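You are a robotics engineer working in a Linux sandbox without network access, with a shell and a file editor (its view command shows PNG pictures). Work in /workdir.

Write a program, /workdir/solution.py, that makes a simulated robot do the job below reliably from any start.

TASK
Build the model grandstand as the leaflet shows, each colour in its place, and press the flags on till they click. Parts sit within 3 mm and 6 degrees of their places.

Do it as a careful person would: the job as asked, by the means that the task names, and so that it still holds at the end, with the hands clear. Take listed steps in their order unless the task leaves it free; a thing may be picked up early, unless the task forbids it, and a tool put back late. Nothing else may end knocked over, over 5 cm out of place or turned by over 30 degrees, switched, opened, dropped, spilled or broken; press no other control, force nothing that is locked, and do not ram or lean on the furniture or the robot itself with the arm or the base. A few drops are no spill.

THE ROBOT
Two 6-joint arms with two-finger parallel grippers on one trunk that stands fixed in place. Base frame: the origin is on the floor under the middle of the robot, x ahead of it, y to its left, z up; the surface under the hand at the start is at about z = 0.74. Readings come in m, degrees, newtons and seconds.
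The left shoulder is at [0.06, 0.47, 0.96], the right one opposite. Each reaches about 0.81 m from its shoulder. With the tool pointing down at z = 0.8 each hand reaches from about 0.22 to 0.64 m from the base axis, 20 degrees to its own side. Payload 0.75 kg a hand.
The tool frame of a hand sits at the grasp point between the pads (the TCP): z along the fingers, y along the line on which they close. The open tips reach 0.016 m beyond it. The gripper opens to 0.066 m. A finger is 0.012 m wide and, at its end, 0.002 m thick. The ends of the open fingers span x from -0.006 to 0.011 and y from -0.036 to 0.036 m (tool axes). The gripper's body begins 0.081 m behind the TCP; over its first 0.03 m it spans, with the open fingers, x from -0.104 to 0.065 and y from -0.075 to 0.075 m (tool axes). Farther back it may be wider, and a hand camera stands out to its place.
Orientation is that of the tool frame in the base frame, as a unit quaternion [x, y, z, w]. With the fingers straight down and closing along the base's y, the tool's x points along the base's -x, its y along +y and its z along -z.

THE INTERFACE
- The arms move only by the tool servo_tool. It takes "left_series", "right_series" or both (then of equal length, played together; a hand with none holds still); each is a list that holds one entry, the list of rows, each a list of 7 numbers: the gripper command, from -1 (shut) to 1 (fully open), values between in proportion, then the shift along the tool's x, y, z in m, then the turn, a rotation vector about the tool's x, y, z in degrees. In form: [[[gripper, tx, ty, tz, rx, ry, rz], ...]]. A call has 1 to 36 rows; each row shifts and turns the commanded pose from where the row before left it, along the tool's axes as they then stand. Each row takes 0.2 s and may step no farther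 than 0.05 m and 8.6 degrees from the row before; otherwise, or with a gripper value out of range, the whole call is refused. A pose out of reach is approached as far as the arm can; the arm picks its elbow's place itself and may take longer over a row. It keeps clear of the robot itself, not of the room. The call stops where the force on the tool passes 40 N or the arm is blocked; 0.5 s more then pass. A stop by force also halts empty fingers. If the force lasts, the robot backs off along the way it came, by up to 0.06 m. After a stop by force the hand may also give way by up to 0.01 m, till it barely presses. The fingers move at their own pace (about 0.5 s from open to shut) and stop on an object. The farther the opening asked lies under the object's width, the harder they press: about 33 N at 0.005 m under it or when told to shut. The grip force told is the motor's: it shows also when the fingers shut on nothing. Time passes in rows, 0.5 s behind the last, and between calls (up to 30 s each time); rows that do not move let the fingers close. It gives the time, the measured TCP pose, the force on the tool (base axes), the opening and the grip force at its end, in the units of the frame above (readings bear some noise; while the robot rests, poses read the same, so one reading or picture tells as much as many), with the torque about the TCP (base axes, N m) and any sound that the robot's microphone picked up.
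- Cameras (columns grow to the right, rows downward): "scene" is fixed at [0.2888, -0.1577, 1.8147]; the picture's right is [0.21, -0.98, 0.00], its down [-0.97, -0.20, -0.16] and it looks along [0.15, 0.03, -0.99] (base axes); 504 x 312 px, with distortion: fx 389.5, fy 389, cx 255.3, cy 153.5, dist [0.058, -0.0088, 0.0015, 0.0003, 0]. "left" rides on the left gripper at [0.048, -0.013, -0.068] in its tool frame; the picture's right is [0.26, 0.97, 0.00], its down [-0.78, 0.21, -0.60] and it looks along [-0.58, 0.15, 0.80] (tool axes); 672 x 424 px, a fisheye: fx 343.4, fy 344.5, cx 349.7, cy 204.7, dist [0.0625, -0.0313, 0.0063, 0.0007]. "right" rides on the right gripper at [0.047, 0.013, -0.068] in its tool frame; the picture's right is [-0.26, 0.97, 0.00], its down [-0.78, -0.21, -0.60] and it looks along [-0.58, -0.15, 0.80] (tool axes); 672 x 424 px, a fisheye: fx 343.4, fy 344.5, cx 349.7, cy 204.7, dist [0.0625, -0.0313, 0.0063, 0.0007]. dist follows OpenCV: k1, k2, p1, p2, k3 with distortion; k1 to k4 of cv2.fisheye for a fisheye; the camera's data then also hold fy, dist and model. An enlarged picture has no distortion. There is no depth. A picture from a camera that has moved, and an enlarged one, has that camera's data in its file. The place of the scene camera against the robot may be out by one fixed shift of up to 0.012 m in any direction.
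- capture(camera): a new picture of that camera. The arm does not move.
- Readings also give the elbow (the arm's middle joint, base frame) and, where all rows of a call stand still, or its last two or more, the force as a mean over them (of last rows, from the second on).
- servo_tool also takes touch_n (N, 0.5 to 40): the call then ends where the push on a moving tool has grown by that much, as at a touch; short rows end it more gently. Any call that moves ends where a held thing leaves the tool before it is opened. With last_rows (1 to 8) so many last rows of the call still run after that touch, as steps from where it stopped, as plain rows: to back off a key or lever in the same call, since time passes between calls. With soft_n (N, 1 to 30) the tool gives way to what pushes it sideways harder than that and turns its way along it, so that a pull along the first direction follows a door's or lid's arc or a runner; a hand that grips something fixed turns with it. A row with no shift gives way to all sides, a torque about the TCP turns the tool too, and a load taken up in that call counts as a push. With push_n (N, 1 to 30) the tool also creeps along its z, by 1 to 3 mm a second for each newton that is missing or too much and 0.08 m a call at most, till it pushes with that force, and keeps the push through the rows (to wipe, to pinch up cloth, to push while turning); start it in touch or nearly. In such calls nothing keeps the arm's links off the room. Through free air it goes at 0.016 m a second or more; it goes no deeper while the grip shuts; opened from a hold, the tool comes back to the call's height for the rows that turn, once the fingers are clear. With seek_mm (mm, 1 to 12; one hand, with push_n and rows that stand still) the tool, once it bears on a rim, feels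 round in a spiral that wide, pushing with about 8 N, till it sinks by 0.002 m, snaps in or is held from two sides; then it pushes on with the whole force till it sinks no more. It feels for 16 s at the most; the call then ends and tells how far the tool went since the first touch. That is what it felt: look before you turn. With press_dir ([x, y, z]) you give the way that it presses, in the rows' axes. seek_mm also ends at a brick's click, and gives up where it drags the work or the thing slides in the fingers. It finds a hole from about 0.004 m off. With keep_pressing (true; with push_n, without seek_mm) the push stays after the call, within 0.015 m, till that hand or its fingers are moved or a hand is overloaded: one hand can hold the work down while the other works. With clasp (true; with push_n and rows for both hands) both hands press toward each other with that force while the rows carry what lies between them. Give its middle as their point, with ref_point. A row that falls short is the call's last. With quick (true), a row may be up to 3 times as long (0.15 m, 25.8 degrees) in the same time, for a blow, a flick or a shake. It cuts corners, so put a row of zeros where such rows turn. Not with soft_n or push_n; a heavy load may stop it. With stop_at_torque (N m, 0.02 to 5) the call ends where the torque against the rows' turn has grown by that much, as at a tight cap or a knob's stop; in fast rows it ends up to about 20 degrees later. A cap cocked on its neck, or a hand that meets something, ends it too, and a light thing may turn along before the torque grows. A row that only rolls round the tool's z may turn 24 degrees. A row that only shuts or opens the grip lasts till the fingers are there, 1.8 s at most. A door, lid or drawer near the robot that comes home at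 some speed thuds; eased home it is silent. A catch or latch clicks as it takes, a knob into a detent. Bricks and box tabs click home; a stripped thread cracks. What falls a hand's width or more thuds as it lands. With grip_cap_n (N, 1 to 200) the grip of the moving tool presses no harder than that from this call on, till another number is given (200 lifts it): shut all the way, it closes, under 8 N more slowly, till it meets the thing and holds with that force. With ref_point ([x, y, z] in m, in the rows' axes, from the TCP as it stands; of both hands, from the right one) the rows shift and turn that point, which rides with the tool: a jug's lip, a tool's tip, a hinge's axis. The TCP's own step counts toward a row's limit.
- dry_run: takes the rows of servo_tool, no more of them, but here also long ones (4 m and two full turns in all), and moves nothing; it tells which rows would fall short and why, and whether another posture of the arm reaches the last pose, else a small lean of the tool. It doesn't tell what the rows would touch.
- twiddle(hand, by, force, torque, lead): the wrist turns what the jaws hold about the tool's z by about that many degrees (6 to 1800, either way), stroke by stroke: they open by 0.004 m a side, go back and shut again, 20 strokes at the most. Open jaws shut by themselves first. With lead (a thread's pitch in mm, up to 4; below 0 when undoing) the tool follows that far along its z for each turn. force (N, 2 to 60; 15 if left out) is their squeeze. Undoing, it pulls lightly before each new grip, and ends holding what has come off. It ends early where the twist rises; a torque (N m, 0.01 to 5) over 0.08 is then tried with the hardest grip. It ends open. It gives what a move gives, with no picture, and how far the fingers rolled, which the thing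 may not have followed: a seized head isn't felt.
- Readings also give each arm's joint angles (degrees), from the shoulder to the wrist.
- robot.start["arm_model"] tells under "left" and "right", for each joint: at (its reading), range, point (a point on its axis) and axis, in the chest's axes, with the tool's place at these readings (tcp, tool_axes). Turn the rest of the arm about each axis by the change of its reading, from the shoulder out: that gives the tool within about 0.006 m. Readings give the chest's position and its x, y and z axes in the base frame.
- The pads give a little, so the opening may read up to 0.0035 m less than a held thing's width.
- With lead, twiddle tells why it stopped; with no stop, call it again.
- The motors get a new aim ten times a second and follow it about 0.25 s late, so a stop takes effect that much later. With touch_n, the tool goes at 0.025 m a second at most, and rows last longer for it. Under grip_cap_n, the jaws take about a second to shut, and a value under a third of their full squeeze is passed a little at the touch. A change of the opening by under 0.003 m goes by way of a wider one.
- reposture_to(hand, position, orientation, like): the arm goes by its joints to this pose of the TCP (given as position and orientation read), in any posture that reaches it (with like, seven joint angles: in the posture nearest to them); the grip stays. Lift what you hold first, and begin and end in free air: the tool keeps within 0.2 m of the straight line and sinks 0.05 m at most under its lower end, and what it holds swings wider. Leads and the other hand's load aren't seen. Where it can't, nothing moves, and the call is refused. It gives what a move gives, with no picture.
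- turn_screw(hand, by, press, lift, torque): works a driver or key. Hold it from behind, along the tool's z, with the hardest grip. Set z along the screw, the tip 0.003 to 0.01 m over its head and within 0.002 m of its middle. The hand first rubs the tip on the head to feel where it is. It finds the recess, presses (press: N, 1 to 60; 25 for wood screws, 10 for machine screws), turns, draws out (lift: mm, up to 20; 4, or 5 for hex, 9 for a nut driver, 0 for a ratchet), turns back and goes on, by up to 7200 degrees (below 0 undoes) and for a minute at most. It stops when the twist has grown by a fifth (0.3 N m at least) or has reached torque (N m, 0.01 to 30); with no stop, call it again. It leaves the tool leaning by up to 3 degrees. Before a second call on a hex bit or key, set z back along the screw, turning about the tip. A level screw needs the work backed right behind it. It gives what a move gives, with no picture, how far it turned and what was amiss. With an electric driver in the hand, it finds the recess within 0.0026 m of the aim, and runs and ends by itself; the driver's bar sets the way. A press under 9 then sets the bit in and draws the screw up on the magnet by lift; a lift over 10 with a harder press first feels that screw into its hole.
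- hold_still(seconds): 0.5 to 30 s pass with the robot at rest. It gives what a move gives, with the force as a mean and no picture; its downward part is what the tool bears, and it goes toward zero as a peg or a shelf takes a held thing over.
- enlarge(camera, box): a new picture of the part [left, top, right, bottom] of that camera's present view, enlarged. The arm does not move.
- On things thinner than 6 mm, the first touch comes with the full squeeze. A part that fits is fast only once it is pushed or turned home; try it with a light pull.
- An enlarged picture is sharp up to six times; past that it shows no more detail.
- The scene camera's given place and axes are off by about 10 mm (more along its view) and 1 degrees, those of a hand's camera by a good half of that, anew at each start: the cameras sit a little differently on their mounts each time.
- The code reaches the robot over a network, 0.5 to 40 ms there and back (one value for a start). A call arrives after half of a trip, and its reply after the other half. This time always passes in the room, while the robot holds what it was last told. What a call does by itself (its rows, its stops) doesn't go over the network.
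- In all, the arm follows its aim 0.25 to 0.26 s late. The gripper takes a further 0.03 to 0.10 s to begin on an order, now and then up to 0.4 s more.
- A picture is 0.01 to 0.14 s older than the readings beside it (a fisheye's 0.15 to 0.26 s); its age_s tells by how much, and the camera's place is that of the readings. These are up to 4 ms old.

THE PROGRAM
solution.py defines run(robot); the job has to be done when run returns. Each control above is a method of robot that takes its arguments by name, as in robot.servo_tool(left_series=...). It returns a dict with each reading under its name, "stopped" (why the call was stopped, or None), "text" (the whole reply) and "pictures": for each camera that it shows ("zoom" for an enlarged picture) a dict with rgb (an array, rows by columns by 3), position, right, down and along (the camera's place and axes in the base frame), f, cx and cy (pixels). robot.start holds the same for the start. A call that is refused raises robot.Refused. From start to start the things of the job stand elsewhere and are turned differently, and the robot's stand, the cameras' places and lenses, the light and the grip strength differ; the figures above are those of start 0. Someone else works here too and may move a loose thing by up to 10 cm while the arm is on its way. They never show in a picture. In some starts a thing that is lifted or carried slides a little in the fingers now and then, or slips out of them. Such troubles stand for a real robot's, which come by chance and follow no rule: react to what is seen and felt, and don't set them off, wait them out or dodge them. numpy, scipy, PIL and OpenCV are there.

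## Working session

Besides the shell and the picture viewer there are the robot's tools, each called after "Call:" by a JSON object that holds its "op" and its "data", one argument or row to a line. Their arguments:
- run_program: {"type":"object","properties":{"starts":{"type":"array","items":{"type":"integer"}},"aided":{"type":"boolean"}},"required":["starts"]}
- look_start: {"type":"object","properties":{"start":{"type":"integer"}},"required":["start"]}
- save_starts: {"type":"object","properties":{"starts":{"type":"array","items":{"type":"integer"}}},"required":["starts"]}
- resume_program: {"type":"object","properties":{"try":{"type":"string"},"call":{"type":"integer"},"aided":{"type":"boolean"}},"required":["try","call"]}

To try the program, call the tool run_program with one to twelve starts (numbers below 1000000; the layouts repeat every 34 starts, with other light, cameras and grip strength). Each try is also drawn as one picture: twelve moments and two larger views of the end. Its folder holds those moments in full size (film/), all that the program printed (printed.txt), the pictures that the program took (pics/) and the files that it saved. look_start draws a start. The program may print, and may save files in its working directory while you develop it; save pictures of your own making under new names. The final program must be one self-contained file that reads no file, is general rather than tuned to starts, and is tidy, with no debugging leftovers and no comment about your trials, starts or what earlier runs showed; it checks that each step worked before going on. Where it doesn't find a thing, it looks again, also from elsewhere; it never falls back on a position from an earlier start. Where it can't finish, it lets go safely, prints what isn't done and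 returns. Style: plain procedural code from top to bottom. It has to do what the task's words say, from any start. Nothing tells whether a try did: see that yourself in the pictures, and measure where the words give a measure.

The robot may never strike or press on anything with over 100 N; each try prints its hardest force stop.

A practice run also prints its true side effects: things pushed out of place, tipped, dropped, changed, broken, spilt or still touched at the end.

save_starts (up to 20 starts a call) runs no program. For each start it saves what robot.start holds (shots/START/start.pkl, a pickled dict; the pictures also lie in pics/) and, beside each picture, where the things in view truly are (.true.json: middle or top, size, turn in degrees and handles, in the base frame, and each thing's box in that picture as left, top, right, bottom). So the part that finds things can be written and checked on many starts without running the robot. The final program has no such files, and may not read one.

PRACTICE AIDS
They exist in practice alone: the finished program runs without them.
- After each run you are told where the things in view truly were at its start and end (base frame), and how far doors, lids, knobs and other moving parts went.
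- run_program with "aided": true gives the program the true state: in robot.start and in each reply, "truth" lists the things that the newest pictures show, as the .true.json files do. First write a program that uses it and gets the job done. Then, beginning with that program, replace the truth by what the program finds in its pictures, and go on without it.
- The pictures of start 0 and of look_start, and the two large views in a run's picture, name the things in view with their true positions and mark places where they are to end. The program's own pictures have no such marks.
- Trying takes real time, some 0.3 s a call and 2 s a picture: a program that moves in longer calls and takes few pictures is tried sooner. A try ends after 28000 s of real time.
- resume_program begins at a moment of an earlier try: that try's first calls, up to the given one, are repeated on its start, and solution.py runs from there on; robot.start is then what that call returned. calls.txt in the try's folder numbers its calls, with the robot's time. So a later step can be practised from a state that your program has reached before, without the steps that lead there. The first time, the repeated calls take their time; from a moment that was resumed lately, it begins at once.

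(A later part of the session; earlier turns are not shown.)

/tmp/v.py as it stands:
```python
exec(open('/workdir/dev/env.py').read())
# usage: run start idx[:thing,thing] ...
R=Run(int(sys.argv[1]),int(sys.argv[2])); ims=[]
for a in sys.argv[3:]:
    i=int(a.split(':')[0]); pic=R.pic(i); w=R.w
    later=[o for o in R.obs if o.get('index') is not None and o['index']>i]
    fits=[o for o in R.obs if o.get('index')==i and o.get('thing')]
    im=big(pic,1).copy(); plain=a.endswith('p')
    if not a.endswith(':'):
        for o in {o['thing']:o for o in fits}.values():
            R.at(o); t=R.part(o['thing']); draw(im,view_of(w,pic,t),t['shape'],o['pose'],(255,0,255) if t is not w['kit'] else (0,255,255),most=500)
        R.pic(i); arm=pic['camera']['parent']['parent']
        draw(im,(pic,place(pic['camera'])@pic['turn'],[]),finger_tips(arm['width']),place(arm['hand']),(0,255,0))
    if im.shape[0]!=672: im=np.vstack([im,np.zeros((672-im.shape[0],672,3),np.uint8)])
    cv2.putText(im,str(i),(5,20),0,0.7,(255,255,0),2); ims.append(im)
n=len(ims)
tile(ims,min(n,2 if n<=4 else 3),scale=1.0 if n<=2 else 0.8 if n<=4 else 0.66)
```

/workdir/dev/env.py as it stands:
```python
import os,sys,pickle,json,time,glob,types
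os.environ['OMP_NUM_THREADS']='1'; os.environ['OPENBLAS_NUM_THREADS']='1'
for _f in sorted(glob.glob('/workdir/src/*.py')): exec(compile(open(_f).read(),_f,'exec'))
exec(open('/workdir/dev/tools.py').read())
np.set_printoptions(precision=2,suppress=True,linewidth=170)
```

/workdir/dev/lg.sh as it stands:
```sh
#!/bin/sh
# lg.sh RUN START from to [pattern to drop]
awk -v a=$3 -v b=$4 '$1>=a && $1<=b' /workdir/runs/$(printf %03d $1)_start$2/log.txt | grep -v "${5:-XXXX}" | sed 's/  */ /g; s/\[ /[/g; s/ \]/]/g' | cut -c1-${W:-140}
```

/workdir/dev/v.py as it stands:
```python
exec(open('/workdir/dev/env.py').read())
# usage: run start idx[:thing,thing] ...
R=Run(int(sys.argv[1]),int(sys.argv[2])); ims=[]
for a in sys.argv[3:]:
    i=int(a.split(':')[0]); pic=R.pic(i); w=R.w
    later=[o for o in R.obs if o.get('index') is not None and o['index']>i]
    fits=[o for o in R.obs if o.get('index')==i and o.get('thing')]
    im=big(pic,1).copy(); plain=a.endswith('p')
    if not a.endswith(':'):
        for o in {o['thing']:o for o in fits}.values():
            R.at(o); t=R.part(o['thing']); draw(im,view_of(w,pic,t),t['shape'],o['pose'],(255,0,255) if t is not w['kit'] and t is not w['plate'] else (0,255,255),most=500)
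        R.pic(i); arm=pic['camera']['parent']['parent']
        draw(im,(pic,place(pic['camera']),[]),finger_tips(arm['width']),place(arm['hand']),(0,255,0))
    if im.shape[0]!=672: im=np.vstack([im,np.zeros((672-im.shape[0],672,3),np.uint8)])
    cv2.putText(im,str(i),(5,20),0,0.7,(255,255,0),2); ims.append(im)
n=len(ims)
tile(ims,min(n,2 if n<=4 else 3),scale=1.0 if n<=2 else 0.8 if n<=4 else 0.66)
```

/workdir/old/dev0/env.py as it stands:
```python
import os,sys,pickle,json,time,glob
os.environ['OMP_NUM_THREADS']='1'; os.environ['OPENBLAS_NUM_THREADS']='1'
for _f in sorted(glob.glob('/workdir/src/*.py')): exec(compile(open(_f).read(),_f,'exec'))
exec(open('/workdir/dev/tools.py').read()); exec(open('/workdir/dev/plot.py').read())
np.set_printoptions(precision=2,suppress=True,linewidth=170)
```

```bash
cd /workdir && W=190 dev/lg.sh 29 46 455 503 'kit score' | head -120
```

```text
 455 724.3 drive r 2 free miss [-0.59 0.34 0.25] 0.23 F [-14.1 -11.1 1.6] w 8.8
 456 726.4 drive r 6 CONTACT miss [-0.3 0.38 0.15] 0.13 F [2.2 1.8 3.5] w 8.8
 458 726.4 fit 457 R base plate score 0.00 n 0 strain 0.0 d [0. 0. 0. 0. 0. 0.] sd [0.72 1.04 1.03 0.15 0.11 0.17]
 458 726.4 fit 458 L base plate score 0.52 n 152 strain 0.1 d [-0.03 -0.01 -0.01 -0.01 0.01 0.] sd [0.16 0.28 0.21 0.06 0.06 0.07]
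 458 726.4 fit 458 L base plate score 0.58 n 128 strain 0.3 d [-0.19 -0.91 -0.03 -0.29 0.19 -0.31] sd [0.31 0.59 0.44 0.2 0.19 0.21]
 458 726.4 fit 458 L base plate score 0.52 n 153 strain 0.2 d [-0.06 -0.18 0.05 -0.1 0.02 -0.08] sd [0.29 0.51 0.43 0.17 0.11 0.16]
 458 726.4 fit 458 L base plate score 0.58 n 129 strain 0.2 d [-0.23 -1.04 -0.06 -0.33 0.22 -0.36] sd [0.32 0.58 0.45 0.2 0.2 0.22]
 458 726.4 fit 458 L base plate score 0.58 n 129 strain 0.3 d [-0.18 -0.87 -0.05 -0.27 0.18 -0.31] sd [0.31 0.59 0.44 0.2 0.19 0.21]
 458 726.4 fit 457 R back left post score 0.76 n 89 strain 0.0 d [0.01 -0.4 0.02 -0.22 0. 0.01] sd [0.16 1.66 0.12 0.77 0.08 0.62]
 458 726.4 fit 458 L back left post score 0.85 n 120 strain 0.6 d [0.37 -0.09 0.33 0.18 0.03 0.08] sd [0.16 0.67 0.1 0.34 0.09 0.32]
 458 726.4 off back left post [0.43 -0.75 7.84 -0.05 0.09 0.1]
 458 726.4 off back left post [0.43 -0.75 7.84 -0.05 0.09 0.1]
 459 729.5 drive r 5 CONTACT miss [0.22 -0.11 2.29] 0.36 F [1. 1.1 4.8] w 8.8
 461 729.5 fit 460 R base plate score 0.00 n 0 strain 0.0 d [0. 0. 0. 0. 0. 0.] sd [0.69 1.11 0.94 0.14 0.11 0.17]
 461 729.5 fit 461 L base plate score 0.56 n 152 strain 2.8 d [-0.18 0.28 -0.26 0.04 0.03 0.06] sd [0.21 0.34 0.28 0.12 0.08 0.12]
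 461 729.5 fit 461 L base plate score 0.57 n 152 strain 0.0 d [-0.16 0.19 -0.26 0.02 0.09 0.05] sd [0.31 0.55 0.41 0.2 0.18 0.2]
 461 729.5 fit 461 L base plate score 0.56 n 153 strain 0.0 d [0.13 0.28 -0.06 0.06 0.03 0.08] sd [0.28 0.46 0.38 0.16 0.1 0.15]
 461 729.5 fit 461 L base plate score 0.71 n 89 strain 10.4 d [5.67 -16.49 -10.76 -0.44 0.32 -0.3] sd [1.44 1.74 2.56 0.64 0.4 0.53]
 461 729.5 fit 461 L base plate score 0.57 n 153 strain 0.0 d [0.14 0.17 -0.04 0.01 0.04 0.07] sd [0.31 0.55 0.4 0.19 0.18 0.19]
 461 729.5 fit 460 R back left post score 0.57 n 86 strain 1.6 d [-2.46 0.04 0.09 -0.02 1.24 0.15] sd [0.28 1.54 0.12 0.71 0.14 0.7]
 461 729.5 fit 461 L back left post score 0.22 n 188 strain 4.4 d [1.25 -0.95 0.45 -0.07 0.33 0.32] sd [0.25 0.46 0.32 0.4 0.12 0.67]
 461 729.5 fit 460 R back left post score 0.63 n 78 strain 2.3 d [-1.18 9.7 0.63 3.12 0.86 -9.42] sd [0.3 1.73 0.12 0.76 0.14 1.45]
 461 729.5 fit 461 L back left post score 0.27 n 135 strain 2.2 d [0.56 -1.89 0.77 -0.72 0.19 -0.75] sd [0.65 1.31 0.26 0.41 0.2 1.03]
 461 729.5 fit 461 L back left post score 0.64 n 177 strain 18.5 d [10.7 1.09 12.09 4.14 0.97 -0.19] sd [0.1 0.25 0.17 0.8 0.25 0.47]
 461 729.5 fit 460 R back left post score 0.46 n 28 strain 0.6 d [-0.3 0.69 -0.23 -0.36 -0.2 -0.04] sd [0.27 1.51 0.56 0.68 0.2 0.49]
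 461 729.5 off back left post [4.54 -9.07 12.1 3.75 0.89 -0.38]
 462 734.4 drive r 13 CONTACT miss [-2.52 7.28 15.78] 1.19 F [4.4 3.9 3.] w 9.0
 464 734.4 fit 463 R base plate score 0.00 n 0 strain 0.0 d [0. 0. 0. 0. 0. 0.] sd [1.34 2.95 1.3 0.18 0.1 0.34]
 464 734.4 fit 464 L base plate score 0.51 n 126 strain 0.6 d [0.31 -0.29 -0.22 -0.03 0. 0.02] sd [0.44 0.49 0.35 0.07 0.16 0.21]
 464 734.4 fit 464 L base plate score 0.51 n 126 strain 0.1 d [0.3 -0.5 -0.04 -0.18 0.09 -0.05] sd [0.67 0.84 1.07 0.3 0.24 0.31]
 464 734.4 fit 464 L base plate score 0.59 n 107 strain 0.4 d [0.35 -0.63 -0.39 -0.05 0.06 -0.01] sd [0.87 0.99 1.26 0.31 0.25 0.35]
 464 734.4 fit 464 L base plate score 0.51 n 126 strain 0.1 d [0.28 -0.5 -0.03 -0.19 0.1 -0.07] sd [0.7 0.86 1.09 0.31 0.26 0.32]
 464 734.4 fit 464 L base plate score 0.51 n 126 strain 0.1 d [0.34 -0.62 -0.13 -0.17 0.1 -0.02] sd [0.69 0.87 1.1 0.3 0.25 0.31]
 464 734.4 fit 463 R back left post score 0.38 n 29 strain 11.8 d [4.41 2.47 0.47 -0.62 -3.35 0.02] sd [0.39 2.32 0.82 1.23 0.28 1.11]
 464 734.4 fit 464 L back left post score 0.64 n 182 strain 2.9 d [2.35 -0.15 0.19 1.06 -0.93 0.03] sd [0.09 0.2 0.1 0.67 0.21 0.41]
 464 734.4 off back left post [4.67 -9.76 12.3 -0.24 -0.82 -0.22]
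 465 738.6 drive r 11 CONTACT miss [-2.59 9.75 17.52] 1.75 F [5.2 3.8 10.8] w 9.0
 467 738.6 fit 466 R base plate score 0.00 n 0 strain 0.0 d [0. 0. 0. 0. 0. 0.] sd [1.25 2.89 1.3 0.18 0.1 0.31]
 467 738.6 fit 467 L base plate score 0.50 n 125 strain 0.3 d [0.16 -0.17 -0.2 -0. 0.01 0.02] sd [0.53 0.57 0.69 0.18 0.17 0.23]
 467 738.6 fit 467 L base plate score 0.51 n 125 strain 0.0 d [0.35 -0.61 -0.53 0. 0.04 0.01] sd [0.66 0.78 0.96 0.28 0.26 0.32]
 467 738.6 fit 467 L base plate score 0.52 n 123 strain 0.1 d [0.43 -0.58 -0.58 0.05 -0.02 0.06] sd [0.64 0.75 0.91 0.24 0.2 0.27]
 467 738.6 fit 467 L base plate score 0.51 n 125 strain 0.0 d [0.33 -0.61 -0.53 -0. 0.05 -0.] sd [0.68 0.78 0.95 0.28 0.27 0.34]
 467 738.6 fit 467 L base plate score 0.51 n 125 strain 0.0 d [0.39 -0.64 -0.5 -0. 0.04 0.02] sd [0.68 0.79 0.96 0.28 0.26 0.33]
 467 738.6 fit 466 R back left post score 0.36 n 26 strain 1.5 d [2.25 0.1 0.6 0.16 -0.95 -0.05] sd [0.43 2.61 0.84 1.19 0.3 1.1]
 467 738.6 fit 467 L back left post score 0.65 n 198 strain 4.2 d [1.31 3.49 0.2 2.11 -0.66 0.19] sd [0.1 0.23 0.07 0.61 0.19 0.41]
 467 738.6 off back left post [4.7 -9.59 12.21 0.38 -1.04 0.02]
 468 741.6 drive r 5 CONTACT miss [-4.48 2.42 -10.51] 1.21 F [17.5 13.8 -8.] w 8.8
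 469 743.0 drive r 2 free miss [-2.93 1.88 -8.85] 0.94 F [12.1 10.6 -7.1] w 8.8
 470 745.3 drive r 7 free miss [-3.2 1.84 -1.94] 0.46 F [-13.4 -9. 1.2] w 8.8
 472 745.3 fit 471 R base plate score 0.00 n 0 strain 0.0 d [0. 0. 0. 0. 0. 0.] sd [1.23 2.92 1.38 0.19 0.1 0.28]
 472 745.3 fit 472 L base plate score 0.11 n 154 strain 1.7 d [-0.13 -0.27 0.37 -0.05 0.02 -0.04] sd [0.41 0.52 0.57 0.17 0.15 0.2]
 472 745.3 fit 472 L base plate score 0.53 n 157 strain 5.4 d [3.23 2.14 8.21 -2.26 -0.92 -0.17] sd [0.94 0.55 0.48 0.2 0.41 0.53]
 472 745.3 fit 472 L base plate score 0.44 n 115 strain 0.9 d [-3.48 -1.85 1.67 -0.56 -0.59 -0.55] sd [0.66 0.78 0.97 0.25 0.21 0.29]
 472 745.3 fit 472 L base plate score 0.54 n 156 strain 4.2 d [0.25 2.85 8.51 -2.18 0.23 -1.72] sd [0.45 0.51 0.43 0.19 0.22 0.27]
 472 745.3 fit 472 L base plate score 0.52 n 162 strain 7.2 d [-1.39 3.36 8.46 -2. 0.88 -2.62] sd [0.52 0.56 0.49 0.2 0.25 0.3]
 472 745.3 fit 471 R back left post score 0.62 n 29 strain 5.1 d [-3.2 -0.36 -1.25 -0.2 0.6 0.11] sd [0.28 1.74 0.86 1.14 0.21 1.1]
 472 745.3 fit 472 L back left post score 0.36 n 164 strain 10.2 d [-5.83 -0.07 -1.05 -0.06 2.23 -0.3] sd [0.13 0.27 0.1 0.81 0.22 0.72]
 472 745.3 fit 472 L back left post score 0.79 n 144 strain 4.2 d [-4.32 -15.07 8.43 -7.64 0.41 0.02] sd [0.48 1.78 0.79 1.55 0.42 0.4]
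 472 745.3 off back left post [-0.55 -16.42 21.86 -7.54 0.08 0.3]
 473 753.2 drive r 29 free miss [-0.42 3.88 5.18] 0.77 F [-4.1 -2.1 2.2] w 9.0
 474 756.2 drive r 10 CONTACT miss [0.77 3.88 11.22] 1.35 F [-8.3 -4.7 7.4] w 8.8
 476 756.2 fit 475 R base plate score 0.00 n 0 strain 0.0 d [0. 0. 0. 0. 0. 0.] sd [1.27 3.02 1.56 0.21 0.1 0.27]
 476 756.2 fit 476 L base plate score 0.32 n 165 strain 0.2 d [-0.17 -0.07 -0.01 -0.03 0.01 -0.04] sd [0.51 0.64 0.82 0.22 0.18 0.24]
 476 756.2 fit 476 L base plate score 0.55 n 158 strain 4.7 d [6.85 3.82 6.41 -1.74 -0.3 0.35] sd [1.04 0.56 0.41 0.19 0.43 0.57]
 476 756.2 fit 476 L base plate score 0.37 n 176 strain 5.0 d [-3.85 4.92 6.57 -1.48 0.97 -1.46] sd [0.51 0.52 0.47 0.18 0.18 0.24]
 476 756.2 fit 476 L base plate score 0.55 n 155 strain 3.2 d [4.04 4.39 6.56 -1.61 0.71 -1.04] sd [0.88 0.52 0.39 0.18 0.39 0.52]
 476 756.2 fit 476 L base plate score 0.53 n 163 strain 5.5 d [3.56 4.58 6.46 -1.52 0.9 -1.28] sd [0.83 0.55 0.41 0.19 0.36 0.48]
 476 756.2 fit 475 R back left post score 0.65 n 53 strain 2.8 d [1.09 5.38 -0.16 1.13 -0.02 0.05] sd [0.14 1.33 0.21 1.38 0.12 1.12]
 476 756.2 fit 476 L back left post score 0.76 n 149 strain 51.5 d [-1.14 -12.18 1. -9.05 0.43 1.27] sd [0.22 0.8 0.37 0.52 0.14 0.38]
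 476 756.2 fit 475 R back left post score 0.67 n 53 strain 1.7 d [1.26 6.91 -4.72 2.52 -0.13 0.97] sd [0.68 2.56 0.44 2.7 0.21 7.93]
 476 756.2 fit 476 L back left post score 0.68 n 161 strain 22.9 d [-1.71 -17.94 1.37 -10. 0.83 0.85] sd [0.1 0.36 0.16 0.51 0.13 0.39]
 476 756.2 fit 476 L back left post score 0.79 n 148 strain 1.2 d [-0.13 -10.96 0.6 -7.88 0.48 1.67] sd [0.38 1.41 0.61 1.48 0.41 0.39]
 476 756.2 fit 475 R back left post score 0.61 n 54 strain 4.4 d [0.88 8.18 0.73 0.8 0.56 -0.05] sd [0.09 0.87 0.77 0.69 0.09 0.47]
 476 756.2 off back left post [5.81 -12.96 18.31 -8.59 1.35 1.58]
 478 766.6 drive r 38 CONTACT miss [-3.1 5.56 10.19] 1.34 F [-9.4 -6.6 7.9] w 9.0
 480 766.6 fit 479 R base plate score 0.00 n 0 strain 0.0 d [0. 0. 0. 0. 0. 0.] sd [1.03 1.67 1.62 0.22 0.13 0.36]
 480 766.6 fit 480 L base plate score 0.52 n 159 strain 1.6 d [0.19 -0.02 0.29 -0.08 -0.02 -0.08] sd [0.53 0.39 0.3 0.13 0.19 0.27]
 480 766.6 fit 480 L base plate score 0.54 n 157 strain 0.2 d [1.17 -0.17 0.4 -0.21 -0.38 0.31] sd [1.14 0.57 0.41 0.19 0.48 0.63]
 480 766.6 fit 480 L base plate score 0.53 n 159 strain 0.1 d [-0.04 0.03 0.2 -0.16 0.01 -0.11] sd [0.58 0.5 0.41 0.17 0.21 0.29]
 480 766.6 fit 480 L base plate score 0.54 n 155 strain 0.1 d [-0.19 0.04 0.49 -0.17 0.15 -0.35] sd [1.28 0.61 0.42 0.19 0.55 0.74]
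 480 766.6 fit 480 L base plate score 0.53 n 161 strain 0.3 d [0.87 -0.19 0.12 -0.2 -0.34 0.36] sd [1.13 0.57 0.41 0.19 0.47 0.63]
 480 766.6 fit 479 R back left post score 0.09 n 36 strain 0.1 d [-0.35 -0.01 -0.03 -0.02 0.16 0.04] sd [0.51 1.85 0.89 1.2 0.39 1.08]
 480 766.6 fit 480 L back left post score 0.61 n 184 strain 7.5 d [3.06 -2.85 0.1 -1.43 -1.09 0.12] sd [0.11 0.29 0.12 0.68 0.24 0.42]
 480 766.6 fit 479 R back left post score 0.29 n 135 strain 16.2 d [-9.1 -20.25 -4.75 -15.44 0.55 2.37] sd [0.42 1.33 0.98 0.89 0.28 1.77]
 480 766.6 fit 480 L back left post score 0.54 n 183 strain 7.6 d [5.26 -9.08 -9.62 -5.26 -2.36 0.39] sd [0.47 1.36 0.21 1.36 0.47 0.47]
 480 766.6 fit 480 L back left post score 0.54 n 183 strain 7.7 d [5.32 -9.24 -9.56 -5.42 -2.41 0.39] sd [0.46 1.33 0.22 1.36 0.47 0.47]
 480 766.6 fit 479 R back left post score 0.16 n 35 strain 1.6 d [0.82 -0.07 0.78 -0.03 0.07 -0.04] sd [0.34 1.88 0.95 1.04 0.3 0.52]
 482 766.6 fit 481 R base plate score 0.00 n 0 strain 0.0 d [0. 0. 0. 0. 0. 0.] sd [0.7 1.15 1.24 0.18 0.1 0.29]
 482 766.6 fit 482 L base plate score 0.58 n 131 strain 0.2 d [0.04 -0.07 0.03 -0.05 0.01 -0.02] sd [0.44 0.31 0.23 0.11 0.17 0.23]
 482 766.6 fit 482 L base plate score 0.58 n 132 strain 0.0 d [0.22 -0.23 0.05 -0.12 0.04 -0.04] sd [0.96 0.53 0.37 0.17 0.42 0.54]
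 482 766.6 fit 482 L base plate score 0.58 n 135 strain 0.1 d [0.24 -0.2 0.03 -0.11 0.04 -0.04] sd [0.52 0.44 0.38 0.15 0.19 0.26]
 482 766.6 fit 482 L base plate score 0.58 n 134 strain 0.0 d [0.04 -0.19 0.07 -0.11 0.1 -0.13] sd [0.97 0.52 0.37 0.17 0.43 0.56]
 482 766.6 fit 482 L base plate score 0.59 n 130 strain 0.1 d [0.09 -0.22 0.07 -0.13 0.09 -0.09] sd [0.95 0.52 0.37 0.17 0.41 0.54]
 482 766.6 fit 481 R back left post score 0.18 n 33 strain 2.0 d [0.35 0.21 0.28 0.12 0.12 -0.07] sd [0.2 1.12 0.73 0.65 0.18 0.45]
 482 766.6 fit 482 L back left post score 0.63 n 181 strain 0.1 d [-0.01 -0.03 0.02 0.03 0.01 0.04] sd [0.09 0.21 0.09 0.58 0.21 0.31]
 482 766.6 fit 481 R back left post score 0.33 n 146 strain 19.1 d [-3.95 -48.7 18.06 -41.42 1.3 -0.82] sd [0.86 0.15 0.67 0.14 0.43 1.26]
 482 766.6 fit 482 L back left post score 0.54 n 181 strain 2.1 d [1.88 -5.69 -9.39 -3.4 -1.14 0.35] sd [0.43 1.25 0.24 1.34 0.45 0.47]
 482 766.6 fit 482 L back left post score 0.63 n 182 strain 0.0 d [-0.03 -0.01 0.02 0.4 0.13 0.11] sd [0.12 0.32 0.13 1.04 0.36 0.46]
 482 766.6 fit 481 R back left post score 0.18 n 32 strain 0.9 d [0.21 -0.01 0.19 0.52 0.22 -0.01] sd [0.23 1.08 0.73 0.69 0.2 0.49]
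 482 766.6 TROUBLE the back left post has shifted in the fingers
 483 769.9 STEP back left post
 483 769.9 PLAN back left post right 3.1 pad [-11.63 -0.52 90.89] w 10.0 tilt 38 az 88 park [417. 21. 752. 0. -0. -180.] 
 484 777.0 drive l 18 free miss [2.9 18.41 -6.41] 3.79 F [7.5 -2.4 1.7] w 65.9
 485 780.4 drive r 12 free miss [3.54 -6.3 -9.15] 1.71 F [13.4 13.2 -6.3] w 9.2
 486 785.2 drive l 18 free miss [-0.75 -0.84 -1.3] 0.21 F [-8.5 4. 3.1] w 65.9
 486 785.2 fingers l 66.0 -> 65.9
 488 785.2 fit 487 R base plate score 0.14 n 17 strain 0.1 d [-0.08 -0.48 -0.05 0.01 0.01 -0.03] sd [1. 0.25 0.49 0.13 0.18 0.27]
 488 785.2 fit 488 L base plate score 0.13 n 367 strain 4.4 d [0.69 -4.29 3.54 -0.33 -0.16 0.05] sd [0.68 1.01 1.02 0.38 0.31 0.3]
 488 785.2 fit 488 L base plate score 0.13 n 363 strain 0.9 d [0.7 -4.72 2.9 -0.13 -0.15 -0.05] sd [0.98 1.26 1.19 0.54 0.53 0.58]
 488 785.2 fit 488 L base plate score 0.19 n 383 strain 12.0 d [19.97 5.25 12.95 -0.62 -0.44 2.47] sd [1.11 1.1 1.29 0.66 0.39 0.57]
 488 785.2 fit 488 L base plate score 0.25 n 300 strain 14.5 d [32.45 -11.07 9.99 -0.68 -0.36 -0.03] sd [1.21 1.01 1.49 0.67 0.47 0.64]
 488 785.2 fit 488 L base plate score 0.26 n 359 strain 13.2 d [32.18 0.4 10.64 -0.97 -0.27 -0.2] sd [1.33 0.97 1.39 0.6 0.53 0.65]
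 489 785.2 fit 487 R back left post score 0.47 n 70 strain 12.2 d [-2.53 -0.31 -0.63 -0.23 0.68 0.23] sd [0.16 1.16 0.3 0.66 0.11 0.61]
 489 785.2 fit 488 L back left post score 0.62 n 45 strain 8.1 d [-1.62 -3.03 -4.98 -0.73 0.61 0.06] sd [0.2 2.27 0.85 0.78 0.38 0.76]
 489 785.2 fit 487 R back left post score 0.63 n 81 strain 6.7 d [-7.86 -2.48 -0.14 -7.64 4.68 1.64] sd [0.49 1. 0.81 1.07 0.14 5.68]
 489 785.2 fit 488 L back left post score 0.50 n 44 strain 7.9 d [3.23 -1.27 -5.15 0.25 -0.16 -2.15] sd [0.43 2.39 0.6 1.17 0.48 4.87]
 489 785.2 fit 488 L back left post score 0.85 n 53 strain 10.9 d [-14.1 -19.34 -4.72 -9.35 1.53 -0.58] sd [0.66 7.03 1.45 4.9 0.56 2.42]
 489 785.2 fit 487 R back left post score 0.45 n 175 strain 7.9 d [-2.41 5.83 3.22 2.99 -0.31 0.58] sd [0.11 0.25 0.36 0.51 0.1 0.81]
 489 785.2 NO PAINT back left post
 490 793.8 drive r 10 free miss [-0.41 0.08 -0.1] 1.99 F [-9.6 -11.3 -1.9] w 9.7
```

View /workdir/runs/029_start46/film.png

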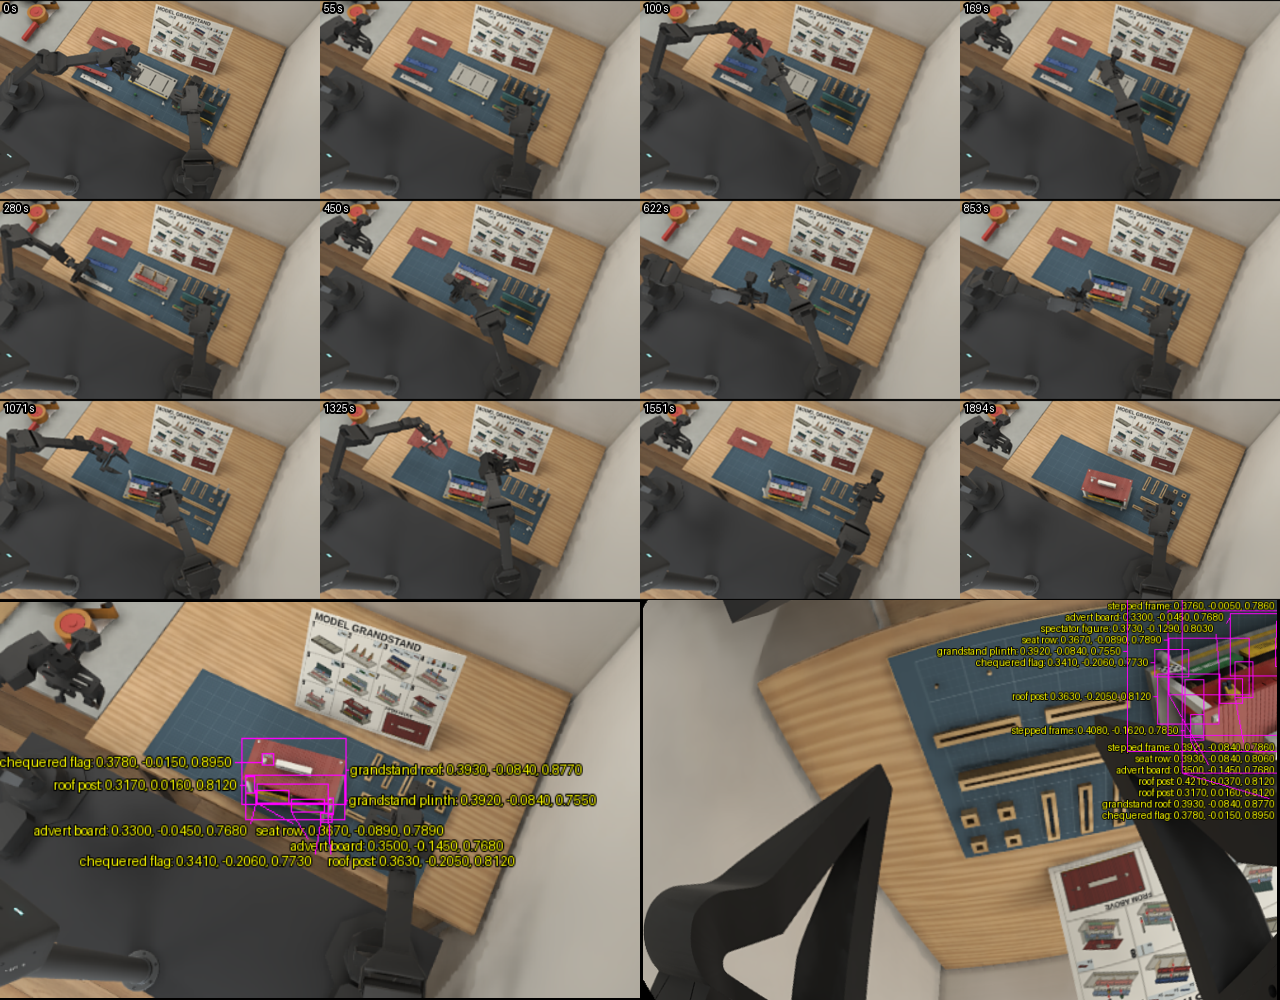

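```bash
cd /workdir && python dev/v.py 29 46 457 458 460 461 464 472
```

```text
(no output)
```

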